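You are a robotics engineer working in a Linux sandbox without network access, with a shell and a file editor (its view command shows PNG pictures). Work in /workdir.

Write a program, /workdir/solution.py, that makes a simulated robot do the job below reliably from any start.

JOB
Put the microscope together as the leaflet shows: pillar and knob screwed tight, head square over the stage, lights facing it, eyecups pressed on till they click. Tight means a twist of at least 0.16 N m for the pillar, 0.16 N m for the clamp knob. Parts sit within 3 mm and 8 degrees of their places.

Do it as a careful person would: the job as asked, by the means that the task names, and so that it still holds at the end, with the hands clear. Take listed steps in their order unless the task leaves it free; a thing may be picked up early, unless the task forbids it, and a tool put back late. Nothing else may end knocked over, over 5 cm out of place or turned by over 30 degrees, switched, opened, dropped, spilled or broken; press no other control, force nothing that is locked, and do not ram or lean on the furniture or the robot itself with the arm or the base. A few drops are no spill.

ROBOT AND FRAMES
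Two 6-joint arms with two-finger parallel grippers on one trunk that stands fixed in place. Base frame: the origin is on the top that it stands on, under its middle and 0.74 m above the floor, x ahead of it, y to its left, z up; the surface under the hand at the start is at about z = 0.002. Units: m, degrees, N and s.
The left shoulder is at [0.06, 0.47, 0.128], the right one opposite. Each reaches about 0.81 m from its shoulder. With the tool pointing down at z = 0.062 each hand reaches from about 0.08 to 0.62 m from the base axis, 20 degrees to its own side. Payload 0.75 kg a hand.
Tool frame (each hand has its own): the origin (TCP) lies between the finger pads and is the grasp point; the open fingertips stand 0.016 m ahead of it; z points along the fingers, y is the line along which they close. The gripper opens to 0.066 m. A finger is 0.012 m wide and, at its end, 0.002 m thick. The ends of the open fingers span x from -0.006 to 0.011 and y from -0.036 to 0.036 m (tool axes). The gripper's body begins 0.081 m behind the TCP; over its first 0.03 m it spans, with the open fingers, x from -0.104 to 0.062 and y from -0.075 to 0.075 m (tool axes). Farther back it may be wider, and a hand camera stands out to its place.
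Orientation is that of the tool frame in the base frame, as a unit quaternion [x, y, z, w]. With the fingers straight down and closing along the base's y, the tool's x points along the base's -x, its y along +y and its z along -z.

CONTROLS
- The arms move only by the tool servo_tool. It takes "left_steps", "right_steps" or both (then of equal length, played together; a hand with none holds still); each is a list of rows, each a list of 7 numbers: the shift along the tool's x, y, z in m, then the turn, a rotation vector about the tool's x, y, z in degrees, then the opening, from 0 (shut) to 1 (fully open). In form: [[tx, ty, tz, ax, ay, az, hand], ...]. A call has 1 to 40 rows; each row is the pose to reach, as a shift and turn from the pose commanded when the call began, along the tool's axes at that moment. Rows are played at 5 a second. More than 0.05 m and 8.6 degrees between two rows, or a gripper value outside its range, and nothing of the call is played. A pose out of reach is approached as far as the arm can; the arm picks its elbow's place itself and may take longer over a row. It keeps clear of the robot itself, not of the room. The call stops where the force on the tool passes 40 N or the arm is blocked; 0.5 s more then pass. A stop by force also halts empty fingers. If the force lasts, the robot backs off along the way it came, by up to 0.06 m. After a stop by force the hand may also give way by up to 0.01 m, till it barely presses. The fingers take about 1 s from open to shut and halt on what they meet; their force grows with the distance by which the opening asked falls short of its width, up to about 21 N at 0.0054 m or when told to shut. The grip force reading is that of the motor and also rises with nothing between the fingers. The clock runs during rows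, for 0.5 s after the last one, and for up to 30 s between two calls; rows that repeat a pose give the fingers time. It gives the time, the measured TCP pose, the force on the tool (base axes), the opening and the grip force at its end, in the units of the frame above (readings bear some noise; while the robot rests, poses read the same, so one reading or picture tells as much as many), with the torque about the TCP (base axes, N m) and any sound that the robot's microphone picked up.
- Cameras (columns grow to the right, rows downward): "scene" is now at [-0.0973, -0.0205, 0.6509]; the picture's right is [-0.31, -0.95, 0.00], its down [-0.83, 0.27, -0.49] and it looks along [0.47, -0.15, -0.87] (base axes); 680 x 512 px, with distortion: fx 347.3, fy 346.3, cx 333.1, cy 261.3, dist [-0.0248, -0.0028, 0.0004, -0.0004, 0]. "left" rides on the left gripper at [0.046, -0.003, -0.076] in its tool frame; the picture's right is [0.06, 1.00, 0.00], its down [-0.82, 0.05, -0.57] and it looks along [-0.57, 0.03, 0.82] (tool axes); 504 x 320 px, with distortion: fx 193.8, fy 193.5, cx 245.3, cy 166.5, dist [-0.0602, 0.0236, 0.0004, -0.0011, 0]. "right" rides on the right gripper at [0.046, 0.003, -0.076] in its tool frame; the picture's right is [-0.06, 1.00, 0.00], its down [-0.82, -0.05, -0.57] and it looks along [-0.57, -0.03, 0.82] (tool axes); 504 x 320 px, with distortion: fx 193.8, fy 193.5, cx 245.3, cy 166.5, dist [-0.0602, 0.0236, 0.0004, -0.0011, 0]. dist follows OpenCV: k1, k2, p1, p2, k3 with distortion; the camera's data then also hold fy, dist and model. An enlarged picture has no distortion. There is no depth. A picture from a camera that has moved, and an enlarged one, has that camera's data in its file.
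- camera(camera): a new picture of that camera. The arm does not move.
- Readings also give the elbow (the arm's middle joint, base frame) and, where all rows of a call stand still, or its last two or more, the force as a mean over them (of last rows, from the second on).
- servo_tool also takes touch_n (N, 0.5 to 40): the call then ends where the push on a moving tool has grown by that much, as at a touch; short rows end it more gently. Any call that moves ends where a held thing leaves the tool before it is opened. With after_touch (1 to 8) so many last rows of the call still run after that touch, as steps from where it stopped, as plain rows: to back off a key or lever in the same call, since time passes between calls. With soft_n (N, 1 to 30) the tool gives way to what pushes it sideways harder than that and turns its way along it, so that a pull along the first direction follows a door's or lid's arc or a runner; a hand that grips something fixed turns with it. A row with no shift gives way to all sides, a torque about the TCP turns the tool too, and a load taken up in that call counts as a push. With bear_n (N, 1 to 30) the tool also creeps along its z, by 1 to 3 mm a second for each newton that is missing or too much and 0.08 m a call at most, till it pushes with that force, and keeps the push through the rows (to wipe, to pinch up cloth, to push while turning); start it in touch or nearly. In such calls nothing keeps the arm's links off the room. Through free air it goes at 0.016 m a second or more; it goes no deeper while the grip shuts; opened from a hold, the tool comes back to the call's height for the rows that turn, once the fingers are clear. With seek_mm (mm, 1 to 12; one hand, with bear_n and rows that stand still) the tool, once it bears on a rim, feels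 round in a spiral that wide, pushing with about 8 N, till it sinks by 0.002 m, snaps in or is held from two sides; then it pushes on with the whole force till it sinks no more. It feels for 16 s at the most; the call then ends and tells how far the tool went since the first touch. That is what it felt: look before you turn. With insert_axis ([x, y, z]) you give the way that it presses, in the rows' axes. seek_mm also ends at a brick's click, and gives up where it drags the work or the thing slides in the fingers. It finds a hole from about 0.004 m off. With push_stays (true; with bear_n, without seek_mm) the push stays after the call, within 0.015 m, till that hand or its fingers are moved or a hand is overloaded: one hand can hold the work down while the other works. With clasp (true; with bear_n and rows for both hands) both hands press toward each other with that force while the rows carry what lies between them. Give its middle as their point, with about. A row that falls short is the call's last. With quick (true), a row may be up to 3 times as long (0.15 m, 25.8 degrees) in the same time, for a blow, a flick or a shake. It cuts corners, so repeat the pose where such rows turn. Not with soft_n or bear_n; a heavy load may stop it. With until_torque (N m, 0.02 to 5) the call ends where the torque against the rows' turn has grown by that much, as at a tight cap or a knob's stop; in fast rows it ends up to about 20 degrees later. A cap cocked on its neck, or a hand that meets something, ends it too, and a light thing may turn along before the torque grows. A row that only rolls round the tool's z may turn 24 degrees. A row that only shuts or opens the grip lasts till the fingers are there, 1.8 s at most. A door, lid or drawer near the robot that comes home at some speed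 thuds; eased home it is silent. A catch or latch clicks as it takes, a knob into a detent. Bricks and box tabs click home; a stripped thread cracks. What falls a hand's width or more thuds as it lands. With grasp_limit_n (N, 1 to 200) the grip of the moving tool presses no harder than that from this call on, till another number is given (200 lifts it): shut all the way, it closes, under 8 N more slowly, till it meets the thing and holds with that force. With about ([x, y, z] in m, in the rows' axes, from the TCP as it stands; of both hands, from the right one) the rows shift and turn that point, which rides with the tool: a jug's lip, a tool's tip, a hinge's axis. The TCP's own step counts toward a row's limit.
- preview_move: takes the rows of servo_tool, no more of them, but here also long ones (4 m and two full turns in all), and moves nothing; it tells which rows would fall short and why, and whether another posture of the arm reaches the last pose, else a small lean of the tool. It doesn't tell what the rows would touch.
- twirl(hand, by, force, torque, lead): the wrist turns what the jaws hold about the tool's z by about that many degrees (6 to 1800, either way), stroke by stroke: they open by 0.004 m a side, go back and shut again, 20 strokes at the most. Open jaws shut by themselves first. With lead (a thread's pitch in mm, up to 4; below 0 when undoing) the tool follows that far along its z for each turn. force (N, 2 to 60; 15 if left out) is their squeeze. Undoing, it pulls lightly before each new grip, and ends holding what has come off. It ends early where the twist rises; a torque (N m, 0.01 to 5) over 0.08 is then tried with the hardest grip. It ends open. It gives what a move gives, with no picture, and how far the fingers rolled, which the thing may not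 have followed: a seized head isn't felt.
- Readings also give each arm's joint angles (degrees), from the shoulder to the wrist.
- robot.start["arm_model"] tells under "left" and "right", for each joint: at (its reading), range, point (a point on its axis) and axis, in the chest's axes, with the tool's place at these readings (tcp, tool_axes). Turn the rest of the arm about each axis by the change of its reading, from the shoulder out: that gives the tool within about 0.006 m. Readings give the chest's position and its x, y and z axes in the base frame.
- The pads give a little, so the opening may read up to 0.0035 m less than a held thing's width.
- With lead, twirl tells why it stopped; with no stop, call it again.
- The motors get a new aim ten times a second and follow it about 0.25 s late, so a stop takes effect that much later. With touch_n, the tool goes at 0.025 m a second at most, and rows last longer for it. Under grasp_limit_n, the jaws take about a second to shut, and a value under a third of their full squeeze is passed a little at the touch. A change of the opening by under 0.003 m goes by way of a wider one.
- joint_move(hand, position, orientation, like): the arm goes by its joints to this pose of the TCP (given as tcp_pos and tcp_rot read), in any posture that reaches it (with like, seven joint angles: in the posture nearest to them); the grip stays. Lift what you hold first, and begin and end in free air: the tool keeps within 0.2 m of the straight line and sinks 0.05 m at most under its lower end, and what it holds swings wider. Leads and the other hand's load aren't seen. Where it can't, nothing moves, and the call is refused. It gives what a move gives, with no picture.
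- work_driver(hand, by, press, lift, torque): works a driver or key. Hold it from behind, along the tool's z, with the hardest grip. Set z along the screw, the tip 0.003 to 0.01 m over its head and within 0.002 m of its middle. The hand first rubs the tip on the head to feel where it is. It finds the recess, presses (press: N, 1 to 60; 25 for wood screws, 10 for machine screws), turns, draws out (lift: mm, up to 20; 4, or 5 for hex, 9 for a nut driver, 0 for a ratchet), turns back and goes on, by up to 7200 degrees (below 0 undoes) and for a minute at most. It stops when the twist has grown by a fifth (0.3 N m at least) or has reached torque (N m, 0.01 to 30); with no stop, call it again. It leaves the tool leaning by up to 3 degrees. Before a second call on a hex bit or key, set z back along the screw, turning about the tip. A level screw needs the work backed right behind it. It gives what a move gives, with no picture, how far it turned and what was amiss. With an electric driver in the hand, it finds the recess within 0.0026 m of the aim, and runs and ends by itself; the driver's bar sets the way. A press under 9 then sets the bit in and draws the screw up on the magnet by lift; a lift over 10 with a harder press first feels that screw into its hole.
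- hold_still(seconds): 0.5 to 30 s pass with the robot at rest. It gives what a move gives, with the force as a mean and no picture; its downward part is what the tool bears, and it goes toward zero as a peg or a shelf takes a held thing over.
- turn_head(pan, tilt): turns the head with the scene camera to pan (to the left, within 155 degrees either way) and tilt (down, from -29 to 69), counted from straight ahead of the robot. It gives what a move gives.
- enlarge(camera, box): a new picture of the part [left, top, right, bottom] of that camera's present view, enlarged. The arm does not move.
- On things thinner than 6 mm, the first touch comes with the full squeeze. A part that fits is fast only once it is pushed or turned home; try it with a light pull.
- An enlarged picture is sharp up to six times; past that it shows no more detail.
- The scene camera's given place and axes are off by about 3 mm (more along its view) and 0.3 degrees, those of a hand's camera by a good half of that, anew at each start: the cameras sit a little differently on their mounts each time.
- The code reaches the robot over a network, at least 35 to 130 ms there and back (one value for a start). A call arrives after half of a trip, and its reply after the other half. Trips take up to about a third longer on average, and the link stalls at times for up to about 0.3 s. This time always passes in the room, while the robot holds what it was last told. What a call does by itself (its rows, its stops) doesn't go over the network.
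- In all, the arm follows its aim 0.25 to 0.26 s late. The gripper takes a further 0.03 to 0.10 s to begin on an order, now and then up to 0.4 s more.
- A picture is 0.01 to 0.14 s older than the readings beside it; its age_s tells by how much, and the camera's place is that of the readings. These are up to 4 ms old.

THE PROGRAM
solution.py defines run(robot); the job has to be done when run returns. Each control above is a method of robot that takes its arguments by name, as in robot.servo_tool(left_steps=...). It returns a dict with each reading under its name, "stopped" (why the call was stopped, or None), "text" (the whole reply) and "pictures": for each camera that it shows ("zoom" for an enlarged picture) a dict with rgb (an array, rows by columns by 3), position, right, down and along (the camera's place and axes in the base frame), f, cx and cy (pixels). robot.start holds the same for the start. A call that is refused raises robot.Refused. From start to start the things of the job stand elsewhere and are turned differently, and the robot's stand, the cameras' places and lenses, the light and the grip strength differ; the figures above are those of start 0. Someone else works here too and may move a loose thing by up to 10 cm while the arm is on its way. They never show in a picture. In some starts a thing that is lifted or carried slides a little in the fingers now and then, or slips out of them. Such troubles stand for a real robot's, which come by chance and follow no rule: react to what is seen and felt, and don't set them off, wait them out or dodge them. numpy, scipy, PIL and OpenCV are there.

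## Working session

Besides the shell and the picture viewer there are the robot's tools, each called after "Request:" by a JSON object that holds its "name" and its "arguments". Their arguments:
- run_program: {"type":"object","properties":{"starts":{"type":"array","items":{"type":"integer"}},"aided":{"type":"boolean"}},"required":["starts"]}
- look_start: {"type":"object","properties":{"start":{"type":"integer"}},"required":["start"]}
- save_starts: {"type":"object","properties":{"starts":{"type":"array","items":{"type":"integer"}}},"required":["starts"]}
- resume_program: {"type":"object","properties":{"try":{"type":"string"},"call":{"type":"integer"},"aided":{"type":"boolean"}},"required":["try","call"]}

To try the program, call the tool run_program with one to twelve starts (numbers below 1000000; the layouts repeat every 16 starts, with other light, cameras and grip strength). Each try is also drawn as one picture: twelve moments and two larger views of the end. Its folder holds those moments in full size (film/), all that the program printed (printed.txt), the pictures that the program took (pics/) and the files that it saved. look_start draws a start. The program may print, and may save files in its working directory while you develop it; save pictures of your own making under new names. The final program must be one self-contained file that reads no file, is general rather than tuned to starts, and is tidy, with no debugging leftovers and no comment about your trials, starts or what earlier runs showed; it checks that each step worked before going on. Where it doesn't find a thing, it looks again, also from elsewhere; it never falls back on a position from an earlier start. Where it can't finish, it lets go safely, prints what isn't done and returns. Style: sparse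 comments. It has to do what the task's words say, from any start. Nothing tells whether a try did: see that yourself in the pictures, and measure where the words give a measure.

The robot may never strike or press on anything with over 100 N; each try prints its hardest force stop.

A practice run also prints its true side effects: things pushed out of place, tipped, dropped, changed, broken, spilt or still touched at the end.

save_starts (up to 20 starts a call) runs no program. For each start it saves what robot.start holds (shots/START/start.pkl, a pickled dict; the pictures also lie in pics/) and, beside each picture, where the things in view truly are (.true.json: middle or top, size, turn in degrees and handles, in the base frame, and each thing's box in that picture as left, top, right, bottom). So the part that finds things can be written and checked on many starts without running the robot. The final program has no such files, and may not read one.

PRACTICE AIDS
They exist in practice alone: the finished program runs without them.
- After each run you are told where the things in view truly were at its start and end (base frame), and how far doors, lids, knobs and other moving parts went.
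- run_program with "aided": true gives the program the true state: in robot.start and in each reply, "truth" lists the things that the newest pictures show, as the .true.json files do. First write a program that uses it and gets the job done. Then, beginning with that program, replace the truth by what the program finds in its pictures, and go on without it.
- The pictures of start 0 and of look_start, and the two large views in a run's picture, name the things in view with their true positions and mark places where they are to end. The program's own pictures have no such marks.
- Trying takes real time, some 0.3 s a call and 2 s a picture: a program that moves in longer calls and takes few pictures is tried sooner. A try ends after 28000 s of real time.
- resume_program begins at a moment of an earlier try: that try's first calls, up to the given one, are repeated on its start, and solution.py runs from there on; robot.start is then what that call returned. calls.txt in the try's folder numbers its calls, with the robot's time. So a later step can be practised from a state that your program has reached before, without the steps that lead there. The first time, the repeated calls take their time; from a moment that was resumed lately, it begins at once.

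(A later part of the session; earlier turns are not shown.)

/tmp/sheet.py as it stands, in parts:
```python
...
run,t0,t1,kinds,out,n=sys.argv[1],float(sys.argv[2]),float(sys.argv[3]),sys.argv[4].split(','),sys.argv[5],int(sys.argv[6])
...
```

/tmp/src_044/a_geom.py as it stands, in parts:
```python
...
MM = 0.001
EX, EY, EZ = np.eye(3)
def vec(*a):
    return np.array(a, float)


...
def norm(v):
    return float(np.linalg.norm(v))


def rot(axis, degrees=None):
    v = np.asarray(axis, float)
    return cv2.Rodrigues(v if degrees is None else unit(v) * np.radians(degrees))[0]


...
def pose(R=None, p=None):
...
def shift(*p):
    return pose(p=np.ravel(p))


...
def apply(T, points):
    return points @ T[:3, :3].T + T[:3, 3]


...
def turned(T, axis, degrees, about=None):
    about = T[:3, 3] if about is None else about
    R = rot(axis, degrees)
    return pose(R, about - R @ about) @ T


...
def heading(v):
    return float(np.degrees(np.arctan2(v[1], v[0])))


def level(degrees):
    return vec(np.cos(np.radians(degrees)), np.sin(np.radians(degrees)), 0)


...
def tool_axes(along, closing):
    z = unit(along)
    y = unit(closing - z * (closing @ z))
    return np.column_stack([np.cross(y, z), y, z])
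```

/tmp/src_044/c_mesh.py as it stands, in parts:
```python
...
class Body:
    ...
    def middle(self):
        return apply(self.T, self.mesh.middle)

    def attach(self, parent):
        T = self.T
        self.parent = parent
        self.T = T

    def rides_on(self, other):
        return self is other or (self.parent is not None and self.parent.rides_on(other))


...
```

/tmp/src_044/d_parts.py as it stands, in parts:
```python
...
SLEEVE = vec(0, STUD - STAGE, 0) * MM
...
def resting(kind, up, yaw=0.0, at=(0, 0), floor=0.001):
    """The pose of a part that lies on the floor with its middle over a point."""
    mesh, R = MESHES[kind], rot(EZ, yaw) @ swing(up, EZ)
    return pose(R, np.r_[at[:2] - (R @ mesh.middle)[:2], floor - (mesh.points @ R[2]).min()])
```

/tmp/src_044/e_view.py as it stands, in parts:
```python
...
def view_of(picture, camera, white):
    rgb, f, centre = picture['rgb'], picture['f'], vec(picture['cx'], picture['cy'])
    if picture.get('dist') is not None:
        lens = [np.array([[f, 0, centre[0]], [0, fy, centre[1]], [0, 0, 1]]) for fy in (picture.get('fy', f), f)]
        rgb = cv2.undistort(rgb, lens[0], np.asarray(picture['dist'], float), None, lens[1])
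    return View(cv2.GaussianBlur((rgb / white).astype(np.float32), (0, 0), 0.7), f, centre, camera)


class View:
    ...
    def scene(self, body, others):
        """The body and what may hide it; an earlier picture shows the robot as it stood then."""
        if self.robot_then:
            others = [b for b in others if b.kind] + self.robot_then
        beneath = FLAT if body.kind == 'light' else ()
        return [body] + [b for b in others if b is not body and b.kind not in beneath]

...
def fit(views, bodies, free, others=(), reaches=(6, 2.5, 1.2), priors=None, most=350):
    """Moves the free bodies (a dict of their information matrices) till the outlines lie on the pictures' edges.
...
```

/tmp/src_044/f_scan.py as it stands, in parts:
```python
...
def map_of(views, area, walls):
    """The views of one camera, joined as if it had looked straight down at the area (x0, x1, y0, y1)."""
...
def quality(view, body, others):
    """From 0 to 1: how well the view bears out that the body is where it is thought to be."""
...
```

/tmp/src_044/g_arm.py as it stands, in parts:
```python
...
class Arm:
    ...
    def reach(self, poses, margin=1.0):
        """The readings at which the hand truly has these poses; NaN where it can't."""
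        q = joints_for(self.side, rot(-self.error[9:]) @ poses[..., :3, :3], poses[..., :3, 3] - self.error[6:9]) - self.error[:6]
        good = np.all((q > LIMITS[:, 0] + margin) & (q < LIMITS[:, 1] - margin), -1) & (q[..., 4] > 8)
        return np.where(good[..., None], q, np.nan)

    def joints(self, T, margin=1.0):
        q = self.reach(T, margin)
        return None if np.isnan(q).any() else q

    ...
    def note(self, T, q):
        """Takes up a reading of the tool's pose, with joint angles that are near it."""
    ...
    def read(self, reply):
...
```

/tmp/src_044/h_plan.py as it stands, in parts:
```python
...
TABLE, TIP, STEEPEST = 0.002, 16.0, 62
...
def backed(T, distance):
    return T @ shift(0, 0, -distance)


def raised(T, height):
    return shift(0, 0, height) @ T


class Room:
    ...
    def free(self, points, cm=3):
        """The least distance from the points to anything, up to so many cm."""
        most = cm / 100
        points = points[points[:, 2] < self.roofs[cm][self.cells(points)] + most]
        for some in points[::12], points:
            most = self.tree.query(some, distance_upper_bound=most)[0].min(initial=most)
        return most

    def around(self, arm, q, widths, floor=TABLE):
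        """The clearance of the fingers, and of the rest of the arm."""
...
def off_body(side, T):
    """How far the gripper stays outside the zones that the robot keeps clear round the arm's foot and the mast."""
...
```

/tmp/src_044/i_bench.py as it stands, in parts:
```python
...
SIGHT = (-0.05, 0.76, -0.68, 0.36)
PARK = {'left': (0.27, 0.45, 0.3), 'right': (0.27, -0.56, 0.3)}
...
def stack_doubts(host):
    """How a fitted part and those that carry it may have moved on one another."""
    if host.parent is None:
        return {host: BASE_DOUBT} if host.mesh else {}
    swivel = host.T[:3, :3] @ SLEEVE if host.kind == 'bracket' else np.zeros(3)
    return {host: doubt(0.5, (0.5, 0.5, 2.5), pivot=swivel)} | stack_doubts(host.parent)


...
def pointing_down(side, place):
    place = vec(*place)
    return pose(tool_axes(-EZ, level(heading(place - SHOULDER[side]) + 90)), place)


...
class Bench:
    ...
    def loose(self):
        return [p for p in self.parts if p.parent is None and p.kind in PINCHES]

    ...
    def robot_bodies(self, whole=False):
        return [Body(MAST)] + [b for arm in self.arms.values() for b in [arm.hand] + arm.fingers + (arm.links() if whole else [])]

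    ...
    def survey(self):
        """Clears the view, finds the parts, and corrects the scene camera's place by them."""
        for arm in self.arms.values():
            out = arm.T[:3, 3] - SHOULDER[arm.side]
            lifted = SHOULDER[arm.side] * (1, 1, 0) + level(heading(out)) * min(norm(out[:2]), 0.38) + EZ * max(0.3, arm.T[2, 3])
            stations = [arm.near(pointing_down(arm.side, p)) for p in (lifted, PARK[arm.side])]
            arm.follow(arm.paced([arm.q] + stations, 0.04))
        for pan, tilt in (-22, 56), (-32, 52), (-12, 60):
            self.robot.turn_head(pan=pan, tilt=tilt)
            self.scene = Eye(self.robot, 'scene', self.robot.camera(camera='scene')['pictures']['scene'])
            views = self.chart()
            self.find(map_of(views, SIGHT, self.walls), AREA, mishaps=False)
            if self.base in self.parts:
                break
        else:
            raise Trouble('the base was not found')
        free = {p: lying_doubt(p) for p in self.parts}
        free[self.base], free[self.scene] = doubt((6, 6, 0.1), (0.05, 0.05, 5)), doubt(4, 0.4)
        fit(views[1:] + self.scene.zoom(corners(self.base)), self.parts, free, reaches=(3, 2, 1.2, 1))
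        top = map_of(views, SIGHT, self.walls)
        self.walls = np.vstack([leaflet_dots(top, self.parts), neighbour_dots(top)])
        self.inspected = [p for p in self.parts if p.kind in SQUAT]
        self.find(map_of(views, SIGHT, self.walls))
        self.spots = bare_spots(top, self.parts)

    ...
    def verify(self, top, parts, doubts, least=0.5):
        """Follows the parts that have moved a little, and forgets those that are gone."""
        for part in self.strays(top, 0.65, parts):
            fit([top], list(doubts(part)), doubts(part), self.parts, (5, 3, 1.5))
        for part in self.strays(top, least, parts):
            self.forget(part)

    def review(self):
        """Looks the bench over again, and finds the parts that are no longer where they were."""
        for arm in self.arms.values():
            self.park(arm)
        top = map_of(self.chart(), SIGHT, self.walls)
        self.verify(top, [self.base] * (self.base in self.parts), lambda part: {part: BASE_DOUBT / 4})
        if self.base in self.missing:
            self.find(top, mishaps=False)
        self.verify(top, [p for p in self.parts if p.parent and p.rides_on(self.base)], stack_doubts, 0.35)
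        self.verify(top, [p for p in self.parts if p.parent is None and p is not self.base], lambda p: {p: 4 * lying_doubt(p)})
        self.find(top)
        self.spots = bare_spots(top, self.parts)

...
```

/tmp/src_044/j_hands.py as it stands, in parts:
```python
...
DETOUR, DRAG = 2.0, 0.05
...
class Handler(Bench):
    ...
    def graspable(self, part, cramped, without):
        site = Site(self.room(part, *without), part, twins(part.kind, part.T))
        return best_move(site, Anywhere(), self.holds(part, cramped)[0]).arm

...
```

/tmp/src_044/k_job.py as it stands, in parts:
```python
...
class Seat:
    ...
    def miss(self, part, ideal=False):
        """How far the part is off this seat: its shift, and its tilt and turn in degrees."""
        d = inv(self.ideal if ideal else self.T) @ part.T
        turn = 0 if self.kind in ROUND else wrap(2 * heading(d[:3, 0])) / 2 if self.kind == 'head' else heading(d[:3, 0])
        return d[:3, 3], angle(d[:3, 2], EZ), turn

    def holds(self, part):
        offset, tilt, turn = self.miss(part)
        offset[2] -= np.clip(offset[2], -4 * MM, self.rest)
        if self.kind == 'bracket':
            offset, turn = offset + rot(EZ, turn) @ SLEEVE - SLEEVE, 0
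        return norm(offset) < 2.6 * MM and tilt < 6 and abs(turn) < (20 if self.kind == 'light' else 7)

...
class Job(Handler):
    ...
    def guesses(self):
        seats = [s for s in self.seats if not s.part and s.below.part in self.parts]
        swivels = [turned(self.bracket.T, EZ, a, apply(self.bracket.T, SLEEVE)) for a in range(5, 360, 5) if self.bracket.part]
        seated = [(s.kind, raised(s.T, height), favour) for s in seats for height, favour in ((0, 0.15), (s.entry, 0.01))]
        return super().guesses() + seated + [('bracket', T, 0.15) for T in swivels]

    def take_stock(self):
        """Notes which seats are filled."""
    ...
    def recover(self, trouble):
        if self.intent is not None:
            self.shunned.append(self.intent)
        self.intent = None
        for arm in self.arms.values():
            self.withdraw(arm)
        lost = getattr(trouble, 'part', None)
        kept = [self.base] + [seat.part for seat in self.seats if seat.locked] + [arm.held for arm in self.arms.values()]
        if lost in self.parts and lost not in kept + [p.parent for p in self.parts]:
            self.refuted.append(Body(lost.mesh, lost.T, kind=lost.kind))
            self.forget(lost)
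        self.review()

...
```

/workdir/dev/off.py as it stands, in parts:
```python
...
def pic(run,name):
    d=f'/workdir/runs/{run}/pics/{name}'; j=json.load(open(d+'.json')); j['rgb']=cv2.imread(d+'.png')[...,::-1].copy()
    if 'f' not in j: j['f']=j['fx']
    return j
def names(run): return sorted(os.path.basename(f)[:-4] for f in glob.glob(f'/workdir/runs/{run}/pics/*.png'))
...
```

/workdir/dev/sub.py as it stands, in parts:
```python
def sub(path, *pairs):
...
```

```bash
cd /workdir; cat dev/t_review.py; grep -n "class Room" -A62 src/h_plan.py; cat dev/build.sh; cat dev/sub.py; ls dev/layout*.pkl; ls shots
```

```text
exec(open('/workdir/dev/off.py').read())
import re
def charts(run):
    ns=names(run); return [ns[i:i+10] for i,x in enumerate(ns) if x.endswith('scene') and len(ns[i+1:i+10])==9 and all(y.endswith('zoom') for y in ns[i+1:i+10])]
def cases(run):
    k=0; pend=None; out=[]; rec=None
    for l in open(f'/workdir/runs/{run}/log.txt'):
        m=re.match(r'\[(\d+) \d+s\] (\w+)',l)
        if not m: continue
        if m[2]=='INJECT' and 'drop' in l: pend=l.split()[4]
        if m[2]=='RECOVER':
            rec=int(m[1])
            if 'left the tool' in l: pend='real'
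        if m[2] in('survey','review'):
            if pend and rec: out.append((pend,rec,k))
            k+=1; pend=rec=None
    return out
if __name__=='__main__':
  ims=[]
  for run in sys.argv[2:]:
    C=charts(run)
    for kind,rec,k in cases(run):
        f=glob.glob(f'/workdir/runs/{run}/recover_{rec}.pkl')
        if not f or k>=len(C) or kind not in os.environ.get("K",kind): continue
        b=load(f'{run}/recover_{rec}.pkl'); b.refuted=[]; target=None
        for arm in b.arms.values():
            if arm.held: target=arm.held; arm.held=None; b.forget(target)
            T=pointing_down(arm.side,PARK[arm.side]); arm.note(T,arm.joints(T))
        views=[view_of(pic(run,x),b.scene,b.scene.white) for x in C[k]]
        b.chart=lambda: views; t0=time.time(); before=[p.kind for p in b.missing]; old={p:p.T for p in b.parts}; b.review()
        top=map_of(views,SIGHT,b.walls); others=b.parts+b.robot_bodies()
        new=[p for p in b.parts if p not in old or apart(p.kind,p.T,old[p])>0.012]
        print(run,rec,kind,f'{time.time()-t0:.0f}s','missing',[p.kind for p in b.missing],' | '.join(f'{p.kind} q{quality(top,p,others):.2f} {(p.middle*1000).round()} up {p.T[2,:3].round(2)} low {lowest(p)*1000:.0f}' for p in new),flush=True)
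        u,v=np.clip(top.project(target.middle),90,top.size-90).astype(int)
        im=cv2.resize(draw(top,new,others,k=2)[2*(v-90):2*(v+90),2*(u-90):2*(u+90)],(260,260),interpolation=cv2.INTER_AREA)
        cv2.putText(im,f'{run[9:]} {rec} {target.kind}'+' MISS'*(target in b.missing),(3,14),0,0.45,(255,255,0),1); ims.append(im)
  while len(ims)%6: ims.append(0*ims[0])
  cv2.imwrite(sys.argv[1],np.vstack([np.hstack(ims[i:i+6]) for i in range(0,len(ims),6)])[...,::-1])
97:class Room:
98-    """Tells how far a hand and its load stay from everything else."""
99-
100-    def __init__(self, bodies, walls, watcher, shunned=()):
101-        self.watcher, self.shunned = watcher, shunned
102-        dots = np.vstack([walls, ROBOT_DOTS] + [apply(b.T, b.mesh.skin) for b in bodies])
103-        self.tree, roof = cKDTree(dots, 32, balanced_tree=False), np.full((256, 256), -1.0)
104-        np.maximum.at(roof, self.cells(dots), dots[:, 2])
105-        self.roofs = {k: cv2.dilate(roof, np.ones((2 * k + 1,) * 2)) for k in (2, 3, 9, 16)}
106-
107-    @staticmethod
108-    def cells(points):
109-        return tuple((points[:, :2].T * 100 + 128).astype(int))
110-
111-    def free(self, points, cm=3):
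112-        """The least distance from the points to anything, up to so many cm."""
113-        most = cm / 100
114-        points = points[points[:, 2] < self.roofs[cm][self.cells(points)] + most]
115-        for some in points[::12], points:
116-            most = self.tree.query(some, distance_upper_bound=most)[0].min(initial=most)
117-        return most
118-
119-    def around(self, arm, q, widths, floor=TABLE):
120-        """The clearance of the fingers, and of the rest of the arm."""
121-        T, places, _ = chain(arm.side, q + arm.error[:6])
122-        T = moved(T, arm.error[6:])
123-        fingers, palm = apply(T, np.vstack([finger_dots(w) for w in widths])), apply(T, PALM_DOTS)
124-        forearm = self.free(np.linspace(places[2], places[3], 10), 9) - 0.05
125-        return (self.free(fingers, 2) if fingers[:, 2].min() > floor + 1.4 * MM else 0.0,
126-                min(self.free(palm, 3) - 0.004, palm[:, 2].min() - TABLE, forearm))
127-
128-    def clearance(self, arm, q):
129-        """The least clearance of the arm and of what it holds."""
130-        T, load = arm.true(q), [apply(arm.held.local, arm.held.mesh.skin[::3])] if arm.held else []
131-        points = apply(T, np.vstack(load + [[0, arm.width / 2, TIP * MM]]))
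132-        return min(*self.around(arm, q, (max(arm.opening, arm.width),)), self.free(points), points[:, 2].min() - TABLE,
133-                   off_body(arm.side, T) + 0.006)
134-
135-
136-def off_body(side, T):
137-    """How far the gripper stays outside the zones that the robot keeps clear round the arm's foot and the mast."""
138-    p = KEPT_CLEAR[:, :3] @ np.swapaxes(T[..., :3, :3], -1, -2) + T[..., None, :3, 3]
139-    gaps = [np.linalg.norm(np.maximum(np.abs(p - SHOULDER[side] * (1, 1, 0)) - (0.024, 0.022, 0.036), 0), axis=-1)]
140-    for foot, way, length, slack in MAST_ZONES:
141-        along = np.clip((p - foot) @ way, 0, length)
142-        gaps.append(np.linalg.norm(p - foot - along[..., None] * way, axis=-1) + slack)
143-    return np.min(np.min(gaps, 0) - KEPT_CLEAR[:, 3], -1)
144-
145-
146-def posture_costs(arm, grasp, poses):
147-    """How awkward it is for the arm to hold a part in these poses."""
148-    T = poses @ grasp.tool
149-    tilt = np.degrees(np.arccos(np.clip(-T[..., 2, 2], -1, 1)))
150-    if tilt.min() > STEEPEST:
151-        return tilt + np.inf
152-    stances = np.array([T, backed(T, grasp.standoff), raised(T, 0.045)])
153-    q, clear = arm.reach(stances, 6), off_body(arm.side, stances).min(0)
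154-    cost = (tilt / 40) ** 2 + 0.3 * (q[0, ..., 3] / 90) ** 2 + 0.3 * (q[0, ..., 5] / 150) ** 4
155-    cost += 3 * ramp(q[..., 4].min(0), 35, 10) + 3 * ramp(q[..., 2].min(0), 40, 15) + 6 * ramp(clear, 0.025, -0.005) ** 2
156-    return np.where((tilt < STEEPEST) & (clear > -0.005) & (np.ptp(q, axis=0).max(-1) < 45), cost, np.inf)
157-
158-
159-class Site:
#!/bin/sh
cd /workdir && cat src/*.py "$@" > solution.py && python -m py_compile solution.py
def sub(path, *pairs):
    path='/workdir/'+path
    s=open(path).read()
    for a,b in zip(pairs[::2],pairs[1::2]):
        if isinstance(a,tuple): a=s[s.index(a[0]):s.index(a[1],s.index(a[0]))] if a[1] else s[s.index(a[0]):]
        assert a in s,(path,a)
        s=s.replace(a,b)
    open(path,'w').write(s)
dev/layout0.pkl
dev/layout1.pkl
dev/layout10.pkl
dev/layout11.pkl
dev/layout12.pkl
dev/layout13.pkl
dev/layout14.pkl
dev/layout15.pkl
dev/layout2.pkl
dev/layout3.pkl
dev/layout4.pkl
dev/layout5.pkl
dev/layout6.pkl
dev/layout7.pkl
dev/layout8.pkl
0
1
10
11
12
13
14
15
2
3
4
5
6
7
8
9
```

```bash
cd /workdir; cat > /tmp/fix.py <<'E'
exec(open('/workdir/dev/sub.py').read())
sub('src/i_bench.py',
'''    def review(self):
''','''    def follow_swing(self, top, part):
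        """Finds how far the fitted bracket or head has been swung round, with all that it carries."""
        riders, others = [p for p in self.parts if p.rides_on(part)], self.parts + self.robot_bodies()
        score = lambda: np.average([quality(top, p, others) for p in riders], weights=[p.mesh.radius for p in riders])
        pivot, turns = (SLEEVE, range(-180, 180, 4)) if part.kind == 'bracket' else (np.zeros(3), range(-90, 90, 10))
        start, best = part.T, (max(score() + 0.05, 0.4), part.T)
        for turn in turns if score() < 0.65 else ():
            part.T = turned(start, EZ, turn, apply(start, pivot))
            fit([top], riders, {part: stack_doubts(part)[part]}, others, (5, 3, 1.5), most=100)
            best = max(best, (score(), part.T), key=lambda b: b[0])
        part.T = best[1]

    def review(self):
''',
'''        self.verify(top, [p for p in self.parts if p.parent and p.rides_on(self.base)], stack_doubts, 0.35)
''','''        fitted = [p for p in self.parts if p.parent and p.rides_on(self.base)]
        for part in (p for kind in ('bracket', 'head') for p in fitted if p.kind == kind):
            self.follow_swing(top, part)
        self.verify(top, fitted, stack_doubts, 0.35)
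''')
sub('src/k_job.py',
'''        swivels = [turned(self.bracket.T, EZ, a, apply(self.bracket.T, SLEEVE)) for a in range(5, 360, 5) if self.bracket.part]
''','''        mounted = any(s.part for s in self.seats if s.kind in ('bracket', 'knob'))
        swivels = [turned(self.bracket.T, EZ, a, apply(self.bracket.T, SLEEVE)) for a in range(5, 360, 5) if mounted]
''',
'''        kept = [self.base] + [seat.part for seat in self.seats if seat.locked] + [arm.held for arm in self.arms.values()]
''','''        held = [arm.held for arm in self.arms.values() if arm.held]
        kept = [self.base] + held + [s.part for s in self.seats if s.locked or held and s in (self.bracket, self.head)]
''')
E
python3 /tmp/fix.py; cat dev/lib.py; cat > dev/t_swing.py <<'E'
exec(open('/workdir/dev/off.py').read())
run,layout,kinds=sys.argv[1],int(sys.argv[2]),int(sys.argv[3])
ns=names(run); C={int(x.split('_')[0]):ns[i:i+10] for i,x in enumerate(ns) if x.endswith('scene') and len(ns[i+1:i+10])==9 and all(y.endswith('zoom') for y in ns[i+1:i+10])}
print(sorted(C))
ns=sorted([n for n in ns if not n.startswith('000')],key=lambda n:int(n.split('_')[0])); ns=ns[[n.endswith('scene') for n in ns].index(True):]
class R(Fake):
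    it=iter(ns)
    def turn_head(s,**k): pass
    def camera(s,camera): return {'pictures':{camera:pic(run,next(s.it))}}
    def enlarge(s,**k): return {'pictures':{'zoom':pic(run,next(s.it))}}
b=Job(R(layout))
for arm in b.arms.values():
    T=pointing_down(arm.side,PARK[arm.side]); arm.note(T,arm.joints(T)); arm.follow=lambda *a:None
b.survey(); print('missing',[p.kind for p in b.missing],b.base.middle.round(3),flush=True)
for seat in b.seats[:kinds]:
    p=next(p for p in b.loose() if p.kind==seat.kind); p.T=seat.T; p.attach(seat.below.part); seat.part=p; seat.locked=seat.rest>0
b.find=lambda *a,**k:None
for k in map(int,sys.argv[4:]):
    k=min(C,key=lambda c:abs(c-k))
    views=[view_of(pic(run,x),b.scene,b.scene.white) for x in C[k]]; b.chart=lambda:views
    top=map_of(views,SIGHT,b.walls); q=lambda:[round(quality(top,s.part,b.parts),2) for s in (b.bracket,b.head) if s.part]
    q0=q(); t0=time.time(); b.review(); b.take_stock()
    print(k,f'{time.time()-t0:.0f}s',q0,q(),[(s.kind,round(s.miss(s.part,True)[2],1),s.holds(s.part),s.part.middle.round(3)) for s in (b.bracket,b.head) if s.part],'missing',[p.kind for p in b.missing],flush=True)
E
(timeout 200 python3 dev/t_swing.py 044_start173 13 7 682 750 805 931 > /tmp/t1.txt 2>&1 &) ; timeout 200 python3 dev/t_swing.py 044_start175 15 11 9999 > /tmp/t2.txt 2>&1; sleep 25; cat /tmp/t1.txt /tmp/t2.txt
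```

```text
import sys, pickle, json, glob, os, time
sys.path.insert(0, '/workdir/dev')
from sheet import sheet
for f in sorted(glob.glob('/workdir/src/*.py')):
    exec(compile(open(f).read(),f,'exec'))
np.set_printoptions(precision=2, suppress=True, linewidth=170)
def draw(view, bodies, others=(), crop=None, k=2, gamma=0.7):
    im = (np.clip(view.rgb * 0.85, 0, 1) ** gamma * 255).astype(np.uint8)
    im = cv2.resize(im, None, fx=k, fy=k, interpolation=cv2.INTER_CUBIC)
    for b in bodies:
        o = Outline(view, b, list(bodies) + list(others), spacing=4, most=1500)
        o.search(3)
        for p, t, fa in zip(o.at, o.match(1.2)[1], o.faint):
            cv2.circle(im, tuple(np.round(((p + .5) * k - .5) * 16).astype(int)), 14, ((0, 255, 255) if fa else (0, 255, 0)) if t > .25 else ((255, 0, 255) if fa else (255, 0, 0)), -1, cv2.LINE_AA, 4)
    if crop is not None:
        p = view.project(apply(crop.T, crop.mesh.points)) * k
        lo = np.maximum(p.min(0) - 15 * k, 0).astype(int); hi = np.maximum(p.max(0) + 15 * k, lo + 5).astype(int)
        c = im[lo[1]:hi[1], lo[0]:hi[0]]
        im = c if c.size else im
    return im
KIND={'microscope base':'base','gooseneck light':'light','stage plate':'plate','focus bracket':'bracket','microscope head':'head','eyepiece':'eyepiece','pillar':'pillar','clamp knob':'knob','eyecup':'eyecup'}
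def scatter(x,y,k=None,size=300,title=''):
    im=np.full((size,size,3),255,np.uint8); x=np.array(x,float); y=np.array(y,float)
    u=10+(x-x.min())/(np.ptp(x)+1e-9)*(size-20); v=size-10-(y-y.min())/(np.ptp(y)+1e-9)*(size-40)
    C=[(200,0,0),(0,160,0),(0,0,220),(0,160,200),(160,0,160),(0,0,0)]
    for i in range(len(x)): cv2.circle(im,(int(u[i]),int(v[i])),2,C[int(k[i])%6 if k is not None else 0],-1)
    cv2.putText(im,f'{title} x[{x.min():.2f},{x.max():.2f}] y[{y.min():.2f},{y.max():.2f}]',(3,14),0,.42,(0,0,0),1); cv2.rectangle(im,(0,0),(size-1,size-1),(99,99,99))
    return im
[7, 146, 553, 682, 750, 771, 805, 854, 897, 931, 979, 1022, 1070, 1118, 1161]
missing [] [ 0.37 -0.2   0.02]
682 6s [0.14, 0.05] [0.49, 0.79] [('bracket', 16.2, True, array([ 0.38, -0.22,  0.14])), ('head', 16.2, True, array([ 0.34, -0.23,  0.16]))] missing ['eyepiece']
750 5s [0.49, 0.79] [0.63, 0.88] [('bracket', 15.4, True, array([ 0.38, -0.22,  0.14])), ('head', 15.4, True, array([ 0.34, -0.23,  0.16]))] missing ['eyepiece']
805 6s [0.2, 0.09] [0.72, 0.57] [('bracket', 44.9, True, array([ 0.39, -0.24,  0.14])), ('head', 44.9, True, array([ 0.36, -0.28,  0.16]))] missing ['eyepiece']
931 6s [0.72, 0.57] [0.89, 0.92] [('bracket', 43.9, True, array([ 0.39, -0.24,  0.14])), ('head', 43.9, True, array([ 0.36, -0.27,  0.16]))] missing ['eyepiece']
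[6, 655]
missing [] [ 0.26 -0.18  0.02]
655 1s [0.25, 0.26] [0.87, 0.83] [('bracket', 0.0, True, array([ 0.26, -0.19,  0.14])), ('head', 0.0, True, array([ 0.26, -0.15,  0.16]))] missing []
```

```bash
cd /workdir; sed -n 1,95p src/h_plan.py; sed -e '/^for seat in b.seats\[:kinds\]/,$d' dev/t_swing.py > /tmp/t_cup.py; cat >> /tmp/t_cup.py <<'E'
b.base.T=resting('base',EZ,heading(b.base.T[:3,0])+26,vec(0.401,-0.204,0),TABLE)
cup=min((p for p in b.loose() if p.kind=='eyecup'),key=lambda p:norm(p.middle-(0.516,-0.189,0))); print('cup at first',cup.middle.round(3))
for seat in b.seats[:kinds]:
    p=next(p for p in b.loose() if p.kind==seat.kind and p is not cup); p.T=seat.T; p.attach(seat.below.part); seat.part=p; seat.locked=seat.rest>0
cup.T=resting('eyecup',EZ,0,vec(0.516,-0.189,0),TABLE); part=cup
print('pillar',b.seats[3].part.middle.round(3),'wall foot',b.walls[(abs(b.walls[:,1]+0.19)<0.005)&(b.walls[:,2]<0.002)])
print('graspable',b.graspable(cup,True,[]))
room, top = b.room(part), part.middle + EZ * (apply(part.T, part.mesh.points)[:, 2].max() - part.middle[2])
for lean in (15,30,45,55,65,75):
    offers=[]
    for arm, way, yaw in itertools.product(b.arms.values(), map(level, range(0, 360, 10)), range(0, 360, 15)):
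        spot = top + 0.006 * way
        T = backed(pose(tool_axes(rot(np.cross(EZ, way), lean) @ -EZ, level(yaw)), spot), TIP * MM)
        stances = np.array([raised(T, 0.002), raised(T, 0.04), raised(shift(DRAG * way) @ T, 0.002)])
        q, outside = arm.reach(stances, 6), off_body(arm.side, stances).min()
        if outside > 0 and np.ptp(q, axis=0).max() < 45:
            ahead = room.free(apply(shift(DRAG * way) @ part.T, part.mesh.skin))
            offers.append((round(min(outside, ahead, *(min(room.around(arm, at, (0,))) for at in q)),4), arm.side, round(heading(way)), yaw))
    print(lean,sorted(offers)[-3:],flush=True)
E
timeout 150 python3 /tmp/t_cup.py 044_start163 3 10
```

```text
# ---------------------------------------------------------------- planning

TABLE, TIP, STEEPEST = 0.002, 16.0, 62
FINGER_DOTS = [np.vstack([p[p[:, 2] > -0.02], q[q[:, 2] <= -0.02]]) for p, q in ((m.skin, m.dots(6 * MM)) for m in FINGERS)]
PALM_DOTS = PALM.dots(11 * MM)
ROBOT_DOTS = np.vstack([MAST.dots(6 * MM)] + [FOOT.dots(6 * MM) + p * (1, 1, 0) for p in SHOULDER.values()])
KEPT_CLEAR = np.array([(2, s * 34, -11, 108) for s in (1, -1)] + [(-3, s * 32, -80, 136) for s in (1, -1)] + [(-96, 0, -105, 108)]) * MM
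MAST_ZONES = [(vec(0.004, 0, 0), EZ, 0.042, 0.0415), (vec(0.004, 0, 0.1), unit(vec(-0.37, 0, 1)), 0.5, 0.072)]

# Where each part may be pinched: the point (mm), the width there, the way across, how far the tips may pass the point, and a cost.
PINCHES = {
    'plate': [((0, 0, 6), 59.6, EY, (3.0,), 0)],
    'light': [((0, 0, z), 15.6, EX, (7.0, 4.5, 2.5), cost) for z, cost in ((23, 0), (27, 0.15), (19, 0.3))]
    + [((0, 0, 45), 5.6, EX, (4.5, 2.5), 3), ((0, 0, 4), 9.5, EX, (4.5, 2.5), 3.5)],
    'pillar': [((0, 0, 83), 30, EY, (13.0,), 0), ((0, 0, 62), 30, EY, (10.0, 7.0), 0.15)],
    'bracket': [((0, 74, 30), 31.6, EX, (10.0,), 0), ((0, 60, 22), 42.4, EZ, (10.0,), 3)]
    + [((x, 47.3, 23.6), 27.6, EY, (6.0,), 3) for x in (-26, 26)],
    'knob': [((0, 0, 17.5), 33.2, EY, (10.0,), 0), ((0, 0, 15), 33.2, EY, (4.0,), 3), ((0, 0, 5), 19.8, EY, (4.0,), 3)],
    'head': [((0, 0, 66), 55, EY, (6.5,), 0), ((0, 0, 30), 48.6, EX, (8.0,), 3), ((0, 0, 22), 48.6, EX, (8.0,), 4)],
    'eyepiece': [((0, 0, 27), 29.4, EY, (6.0,), 0), ((0, 0, 9), 22.7, EY, (5.0,), 3)],
    'eyecup': [((0, 0, 14), 38, EY, (8.0,), 0), ((0, 0, 5), 34, EY, (5.0,), 3)],
}
SCREWED = ('pillar', 'knob')
MAKESHIFT = 3


class Grasp:
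    def __init__(self, mesh, point, width, closing, lean, depth, cost, play):
        self.point, self.closing, self.lean, self.depth, self.cost = vec(*point), closing, lean, depth, cost
        self.width, self.opening = width * MM, min(width * MM + play, WIDEST)
        self.tool = self.frame(closing)
        x, _, z = apply(inv(self.tool), mesh.points).T
        self.standoff = max(0.04, 0.03 - z[np.abs(x) < 0.022].min(initial=0))

    def frame(self, closing):
        R = tool_axes(rot(closing, self.lean) @ (EX if abs(closing[2]) == 1 else -EZ), closing)
        return pose(R, (self.point - R @ (0.3, 0, TIP - self.depth)) * MM)

    def tool_at(self, part):
        """The tool's pose for the part as it now lies, with the fingertips clear of what it lies on."""
        closing = self.closing
        if part.kind in ROUND + ('light',) and abs(part.T[2, 2]) < 0.9:
            across = unit(np.cross(part.T[2, :3], EZ))
            closing = across * np.sign(across @ closing)
        T = part.T @ self.frame(closing)
        short = max(lowest(part), 0) + 1.5 * MM - apply(T, finger_dots(self.opening))[:, 2].min()
        return backed(T, max(short, 0) / -T[2, 2])


def grasps(part, cramped=False):
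    """The ways to hold a part as it lies; the cramped ones open less and take it anywhere."""
    def closings(way):
        if part.kind == 'light':
            across = unit(np.cross(part.T[2, :3], EZ))
            return [across, -across] if part.T[2, 2] < 0.9 else [level(a) for a in range(0, 360, 45)]
        return [way] if part.kind in ROUND else [way, -way]

    options = [Grasp(part.mesh, point, width, closing, lean, depth, cost + 0.25 * k + 0.6 * (play < 0.016), play)
               for point, width, way, depths, cost in PINCHES[part.kind] if cramped or cost < MAKESHIFT
               for k, depth in enumerate(depths) for closing in closings(way) for play in (0.016, 0.009)[:1 + cramped]
               for lean in np.arange(-180, 180, 15 if cramped else 7.5)]
    tree = cKDTree(part.mesh.skin)

    def fits(grasp):
        hand = np.vstack([finger_dots(grasp.width + 0.005), finger_dots(grasp.opening)] + [PALM_DOTS])
        hand = np.vstack([apply(backed(grasp.tool, d), hand) for d in (0, 0.012, 0.024)])
        hand = hand[np.all((hand > tree.mins - 2 * MM) & (hand < tree.maxes + 2 * MM), 1)]
        return tree.query(hand, distance_upper_bound=2 * MM)[0].min(initial=1) > 1.6 * MM

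    downs = [-T[2, :3] for T in twins(part.kind, part.T)[:2]]
    return [g for g in options if min(abs(g.lean) - 30, *(angle(g.tool[:3, 2], down) for down in downs)) < STEEPEST and fits(g)]


def finger_dots(width):
    return np.vstack([dots + sign * EY * width / 2 for dots, sign in zip(FINGER_DOTS, (1, -1))])


def twins(kind, T):
    """The poses in which a part looks just the same."""
    if kind not in ROUND:
        return [T, T @ pose(rot(EZ, 180))] if kind == 'head' else [T]
    if abs(T[2, 2]) > 0.9:
        return [T @ pose(rot(EZ, a)) for a in range(0, 360, 15)]
    return [T @ pose(rot(EZ, heading(T[2, :3]) + a)) for a in (0, 180)]


def backed(T, distance):
    return T @ shift(0, 0, -distance)


def raised(T, height):
    return shift(0, 0, height) @ T

[6, 76, 595, 616, 815, 850, 877, 925, 946, 973, 1000, 1048, 1075, 1102]
missing [] [ 0.34 -0.18  0.02]
cup at first [ 0.49 -0.2   0.01]
pillar [ 0.46 -0.18  0.1 ] wall foot [[ 0.55 -0.19  0.  ]
 [ 0.59 -0.19  0.  ]
 [ 0.59 -0.19  0.  ]
 [ 0.71 -0.19  0.  ]]
graspable None
15 [(np.float64(-0.002), 'right', -90, 15), (np.float64(-0.001), 'right', -80, 15), (np.float64(-0.001), 'right', -80, 195)]
30 [(np.float64(0.0002), 'right', -90, 0), (np.float64(0.0002), 'right', -90, 15), (np.float64(0.0002), 'right', -90, 180)]
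45 [(np.float64(0.0004), 'right', -110, 30), (np.float64(0.0004), 'right', -110, 60), (np.float64(0.0004), 'right', -110, 75)]
55 [(np.float64(0.0001), 'right', -100, 210), (np.float64(0.0004), 'right', -110, 120), (np.float64(0.0004), 'right', -110, 195)]
65 [(np.float64(0.0004), 'right', -110, 105), (np.float64(0.0004), 'right', -110, 165), (np.float64(0.0004), 'right', -110, 210)]
75 [(np.float64(-0.0166), 'right', 150, 60), (np.float64(-0.0166), 'right', 160, 135), (np.float64(-0.0166), 'right', 180, 90)]
```

```bash
cd /workdir; sed -i 's/for lean in (15,30,45,55,65,75)/for lean in (0,-15,-30,-45,-55)/; s/range(0, 360, 10)), range(0, 360, 15)/range(0, 360, 20)), range(0, 360, 30)/' /tmp/t_cup.py; timeout 150 python3 /tmp/t_cup.py 044_start163 3 10; grep -n "eyecup" src/d_parts.py
```

```text
[6, 76, 595, 616, 815, 850, 877, 925, 946, 973, 1000, 1048, 1075, 1102]
missing [] [ 0.34 -0.18  0.02]
cup at first [ 0.49 -0.2   0.01]
pillar [ 0.46 -0.18  0.1 ] wall foot [[ 0.55 -0.19  0.  ]
 [ 0.59 -0.19  0.  ]
 [ 0.59 -0.19  0.  ]
 [ 0.71 -0.19  0.  ]]
graspable None
0 [(np.float64(-0.0034), 'right', -100, 180), (np.float64(-0.0034), 'right', -100, 270), (np.float64(-0.0034), 'right', -100, 330)]
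-15 [(np.float64(-0.0099), 'right', 160, 240), (np.float64(-0.0099), 'right', 160, 270), (np.float64(-0.0099), 'right', 160, 330)]
-30 [(np.float64(-0.0031), 'right', 100, 180), (np.float64(-0.0031), 'right', 120, 60), (np.float64(-0.0028), 'right', 120, 90)]
-45 [(np.float64(-0.0031), 'right', 120, 30), (np.float64(-0.0031), 'right', 120, 90), (np.float64(-0.0028), 'right', 100, 90)]
-55 [(np.float64(-0.003), 'right', 100, 180), (np.float64(-0.0029), 'right', 80, 90), (np.float64(-0.0026), 'right', 80, 270)]
42:    'eyecup': Mesh(piece([(13.8, 0), (16.5, 0), (16.5, 5), (19, 18.8), (15.5, 18.8), (13.8, 5), (13.8, 0)],
48:COUNT = {'base': 1, 'head': 1, 'bracket': 1, 'rack': 1, 'pillar': 1, 'plate': 1, 'eyepiece': 2, 'eyecup': 2, 'knob': 1, 'light': 2}
49:ROUND = ('plate', 'pillar', 'knob', 'eyepiece', 'eyecup')
51:SQUAT = ('knob', 'eyepiece', 'eyecup')
59:    'eyepiece': [vec(1, 0, 0.17), EX, -EZ], 'eyecup': [vec(1, 0, 0.13), -EZ], 'knob': [vec(0.88, 0, 0.48), EX, -EZ],
```

```bash
cd /workdir; dev/build.sh; cp solution.py dev/solution_045.py; diff dev/solution_044.py solution.py; python3 -m pyflakes solution.py 2>/dev/null | head; grep -n -i -E "open\(|pickle|truth|debug|start [0-9]" solution.py | head; pgrep -fa python | head
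```

```text
1597a1598,1609
>     def follow_swing(self, top, part):
>         """Finds how far the fitted bracket or head has been swung round, with all that it carries."""
>         riders, others = [p for p in self.parts if p.rides_on(part)], self.parts + self.robot_bodies()
>         score = lambda: np.average([quality(top, p, others) for p in riders], weights=[p.mesh.radius for p in riders])
>         pivot, turns = (SLEEVE, range(-180, 180, 4)) if part.kind == 'bracket' else (np.zeros(3), range(-90, 90, 10))
>         start, best = part.T, (max(score() + 0.05, 0.4), part.T)
>         for turn in turns if score() < 0.65 else ():
>             part.T = turned(start, EZ, turn, apply(start, pivot))
>             fit([top], riders, {part: stack_doubts(part)[part]}, others, (5, 3, 1.5), most=100)
>             best = max(best, (score(), part.T), key=lambda b: b[0])
>         part.T = best[1]
> 
1606c1618,1621
<         self.verify(top, [p for p in self.parts if p.parent and p.rides_on(self.base)], stack_doubts, 0.35)
---
>         fitted = [p for p in self.parts if p.parent and p.rides_on(self.base)]
>         for part in (p for kind in ('bracket', 'head') for p in fitted if p.kind == kind):
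>             self.follow_swing(top, part)
>         self.verify(top, fitted, stack_doubts, 0.35)
2030c2045,2046
<         swivels = [turned(self.bracket.T, EZ, a, apply(self.bracket.T, SLEEVE)) for a in range(5, 360, 5) if self.bracket.part]
---
>         mounted = any(s.part for s in self.seats if s.kind in ('bracket', 'knob'))
>         swivels = [turned(self.bracket.T, EZ, a, apply(self.bracket.T, SLEEVE)) for a in range(5, 360, 5) if mounted]
2299c2315,2316
<         kept = [self.base] + [seat.part for seat in self.seats if seat.locked] + [arm.held for arm in self.arms.values()]
---
>         held = [arm.held for arm in self.arms.values() if arm.held]
>         kept = [self.base] + held + [s.part for s in self.seats if s.locked or held and s in (self.bracket, self.head)]
```

Request:
{"name": "run_program", "arguments": {"starts": [168,169,170,171]}}

```text
start 168: the program ran to its end; ended at 866 s after 696 calls; force stops 0; side effects: none; picture: runs/045_start168/film.png
truly, at the start (base frame, m): microscope base middle [0.295, -0.167, 0.019], turned 91.0 degrees; gooseneck light middle [0.483, -0.142, 0.009], turned -88.0 degrees; gooseneck light middle [0.169, 0.108, 0.007], turned 165.0 degrees; stage plate middle [0.322, 0.062, 0.006], turned -179.0 degrees; focus bracket middle [0.24, -0.337, 0.025], turned -79.0 degrees; microscope head middle [0.433, -0.312, 0.054], turned -5.0 degrees; eyepiece middle [0.425, -0.382, 0.022], turned 112.0 degrees; eyepiece middle [0.396, -0.479, 0.022], turned 2.0 degrees; pillar middle [0.235, 0.123, 0.017], turned -31.0 degrees; clamp knob middle [0.446, 0.014, 0.014], turned 63.0 degrees; eyecup middle [0.443, 0.123, 0.012], turned 8.0 degrees; eyecup middle [0.439, -0.193, 0.012], turned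 -143.0 degrees; phone camera middle [0.354, 0.177, 0.016], turned -90.0 degrees; peg rack middle [0.251, -0.039, 0.013], turned -97.0 degrees; small shield can middle [0.354, 0.218, 0.012], turned -90.0 degrees; earphone jack middle [0.307, 0.21, 0.009], turned -48.0 degrees
truly, at the end (base frame, m): microscope base middle [0.294, -0.169, 0.019], turned 92.0 degrees; gooseneck light middle [0.33, -0.213, 0.057], turned 92.0 degrees; gooseneck light middle [0.328, -0.123, 0.057], turned -87.0 degrees; stage plate middle [0.329, -0.168, 0.025], turned -115.0 degrees; focus bracket middle [0.288, -0.169, 0.141], turned 92.0 degrees; microscope head middle [0.329, -0.168, 0.159], turned 91.0 degrees; eyepiece middle [0.329, -0.137, 0.211], turned 148.0 degrees; eyepiece middle [0.33, -0.199, 0.211], turned 16.0 degrees; pillar middle [0.232, -0.171, 0.098], turned 40.0 degrees; clamp knob middle [0.232, -0.171, 0.176], turned 176.0 degrees; eyecup middle [0.33, -0.137, 0.234], turned 120.0 degrees; eyecup middle [0.331, -0.199, 0.234], turned -52.0 degrees; torch module middle [0.26, 0.314, 0.016], turned -90.0 degrees; black patch lead middle [0.336, -0.635, 0.003]; earpiece middle [0.354, 0.312, 0.015], turned -90.0 degrees; round loudspeaker middle [0.308, 0.27, 0.016], turned -90.0 degrees
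The microscope is put together.

start 169: the program ran to its end; ended at 844 s after 666 calls; force stops 0; side effects: none; picture: runs/045_start169/film.png
truly, at the start (base frame, m): microscope base middle [0.31, -0.181, 0.019], turned -100.0 degrees; gooseneck light middle [0.216, 0.007, 0.009], turned -58.0 degrees; gooseneck light middle [0.5, -0.018, 0.01], turned -14.0 degrees; stage plate middle [0.131, 0.005, 0.004], turned -110.0 degrees; focus bracket middle [0.381, -0.435, 0.025], turned 75.0 degrees; microscope head middle [0.172, -0.342, 0.052], turned -20.0 degrees; eyepiece middle [0.22, -0.431, 0.022], turned -146.0 degrees; eyepiece middle [0.275, -0.34, 0.022], turned 31.0 degrees; pillar middle [0.458, 0.046, 0.076], turned 157.0 degrees; clamp knob middle [0.339, 0.044, 0.014], turned 161.0 degrees; eyecup middle [0.337, -0.307, 0.012], turned -101.0 degrees; eyecup middle [0.476, -0.304, 0.012], turned -156.0 degrees; keypad middle [0.308, 0.54, 0.015], turned -87.0 degrees; back cover middle [0.452, 0.34, 0.008], turned -2.0 degrees; earpiece middle [0.354, 0.311, 0.015], turned -90.0 degrees; display middle [0.308, 0.62, 0.015], turned -94.0 degrees
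truly, at the end (base frame, m): microscope base middle [0.31, -0.184, 0.019], turned -102.0 degrees; gooseneck light middle [0.285, -0.132, 0.057], turned -102.0 degrees; gooseneck light middle [0.266, -0.221, 0.057], turned 78.0 degrees; stage plate middle [0.276, -0.176, 0.025], turned -101.0 degrees; focus bracket middle [0.316, -0.184, 0.141], turned -103.0 degrees; microscope head middle [0.275, -0.175, 0.159], turned 76.0 degrees; eyepiece middle [0.267, -0.205, 0.211], turned -137.0 degrees; eyepiece middle [0.282, -0.144, 0.211], turned 148.0 degrees; pillar middle [0.37, -0.197, 0.098], turned -75.0 degrees; clamp knob middle [0.37, -0.197, 0.176], turned 33.0 degrees; eyecup middle [0.281, -0.144, 0.234], turned -5.0 degrees; eyecup middle [0.267, -0.205, 0.234], turned -126.0 degrees; torch module middle [0.26, 0.313, 0.016], turned -90.0 degrees; black patch lead middle [0.336, -0.635, 0.003]; earpiece middle [0.354, 0.311, 0.015], turned -90.0 degrees; round loudspeaker middle [0.308, 0.269, 0.016], turned -90.0 degrees
Setback: the right arm has no straight way.
Setback: the eyepiece is not where it was.
The microscope is put together.

start 170: the program ran to its end; ended at 796 s after 630 calls; force stops 0; side effects: none; picture: runs/045_start170/film.png
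truly, at the start (base frame, m): microscope base middle [0.345, -0.195, 0.019], turned -90.0 degrees; gooseneck light middle [0.259, -0.106, 0.017], turned -106.0 degrees; gooseneck light middle [0.482, 0.004, 0.009], turned -120.0 degrees; stage plate middle [0.132, 0.021, 0.004], turned 66.0 degrees; focus bracket middle [0.341, -0.486, 0.025], turned 88.0 degrees; microscope head middle [0.315, -0.37, 0.054], turned 178.0 degrees; eyepiece middle [0.432, -0.314, 0.022], turned -7.0 degrees; eyepiece middle [0.442, -0.415, 0.022], turned 133.0 degrees; pillar middle [0.184, -0.143, 0.074], turned -46.0 degrees; clamp knob middle [0.197, 0.106, 0.012], turned 163.0 degrees; eyecup middle [0.425, 0.051, 0.012], turned -129.0 degrees; eyecup middle [0.256, 0.024, 0.012], turned -74.0 degrees; peg rack middle [0.35, -0.056, 0.013], turned -96.0 degrees; earphone jack middle [0.308, 0.175, 0.016], turned -90.0 degrees; phone camera middle [0.354, 0.175, 0.016], turned -90.0 degrees; sim card middle [0.26, 0.187, 0.013], turned -90.0 degrees
truly, at the end (base frame, m): microscope base middle [0.345, -0.196, 0.019], turned -91.0 degrees; gooseneck light middle [0.309, -0.241, 0.057], turned 90.0 degrees; gooseneck light middle [0.311, -0.15, 0.057], turned -91.0 degrees; stage plate middle [0.31, -0.196, 0.025], turned -52.0 degrees; focus bracket middle [0.351, -0.195, 0.141], turned -91.0 degrees; microscope head middle [0.309, -0.195, 0.159], turned -91.0 degrees; eyepiece middle [0.309, -0.164, 0.211], turned 95.0 degrees; eyepiece middle [0.308, -0.226, 0.211], turned 139.0 degrees; pillar middle [0.407, -0.197, 0.098], turned 126.0 degrees; clamp knob middle [0.407, -0.197, 0.176], turned -84.0 degrees; eyecup middle [0.307, -0.226, 0.234], turned -140.0 degrees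; eyecup middle [0.308, -0.164, 0.234], turned -99.0 degrees; torch module middle [0.26, 0.313, 0.016], turned -90.0 degrees; black patch lead middle [0.336, -0.635, 0.003]; earpiece middle [0.354, 0.311, 0.015], turned -90.0 degrees; ribbed parts mat middle [0.308, 0.62, 0.008], turned -90.0 degrees
The microscope is put together.

start 171: the program ran to its end; ended at 1123 s after 830 calls; force stops 0; side effects: none; picture: runs/045_start171/film.png
truly, at the start (base frame, m): microscope base middle [0.35, -0.192, 0.019], turned -91.0 degrees; gooseneck light middle [0.465, 0.11, 0.009], turned 117.0 degrees; gooseneck light middle [0.159, 0.021, 0.008], turned 113.0 degrees; stage plate middle [0.14, 0.045, 0.004], turned -26.0 degrees; focus bracket middle [0.34, -0.512, 0.025], turned -160.0 degrees; microscope head middle [0.199, -0.35, 0.053], turned 164.0 degrees; eyepiece middle [0.491, -0.129, 0.022], turned 118.0 degrees; eyepiece middle [0.293, -0.324, 0.022], turned -132.0 degrees; pillar middle [0.28, 0.06, 0.076], turned -161.0 degrees; clamp knob middle [0.349, 0.044, 0.014], turned -135.0 degrees; eyecup middle [0.365, -0.331, 0.012], turned 27.0 degrees; eyecup middle [0.475, -0.026, 0.012], turned 84.0 degrees; peg rack middle [0.335, -0.045, 0.013], turned -90.0 degrees; phone camera middle [0.354, 0.175, 0.016], turned -90.0 degrees; earphone jack middle [0.308, 0.175, 0.016], turned -90.0 degrees; sim card middle [0.26, 0.187, 0.013], turned -90.0 degrees
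truly, at the end (base frame, m): microscope base middle [0.417, -0.231, 0.019], turned -45.0 degrees; gooseneck light middle [0.425, -0.287, 0.057], turned 135.0 degrees; gooseneck light middle [0.361, -0.224, 0.057], turned -45.0 degrees; stage plate middle [0.393, -0.256, 0.025], turned 62.0 degrees; focus bracket middle [0.422, -0.226, 0.141], turned -45.0 degrees; microscope head middle [0.392, -0.256, 0.159], turned -43.0 degrees; eyepiece middle [0.369, -0.236, 0.211], turned 83.0 degrees; eyepiece middle [0.414, -0.278, 0.211], turned 28.0 degrees; pillar middle [0.461, -0.186, 0.098], turned -173.0 degrees; clamp knob middle [0.461, -0.186, 0.176], turned -6.0 degrees; eyecup middle [0.414, -0.278, 0.234], turned 171.0 degrees; eyecup middle [0.368, -0.236, 0.234], turned 69.0 degrees; keypad middle [0.308, 0.54, 0.015], turned -87.0 degrees; black patch lead middle [0.336, -0.635, 0.003]; torch module middle [0.26, 0.313, 0.016], turned -90.0 degrees; earpiece middle [0.354, 0.311, 0.015], turned -90.0 degrees
Setback: the knob is not where it was.
Setback: the knob is not where it was.
The microscope is put together.
```

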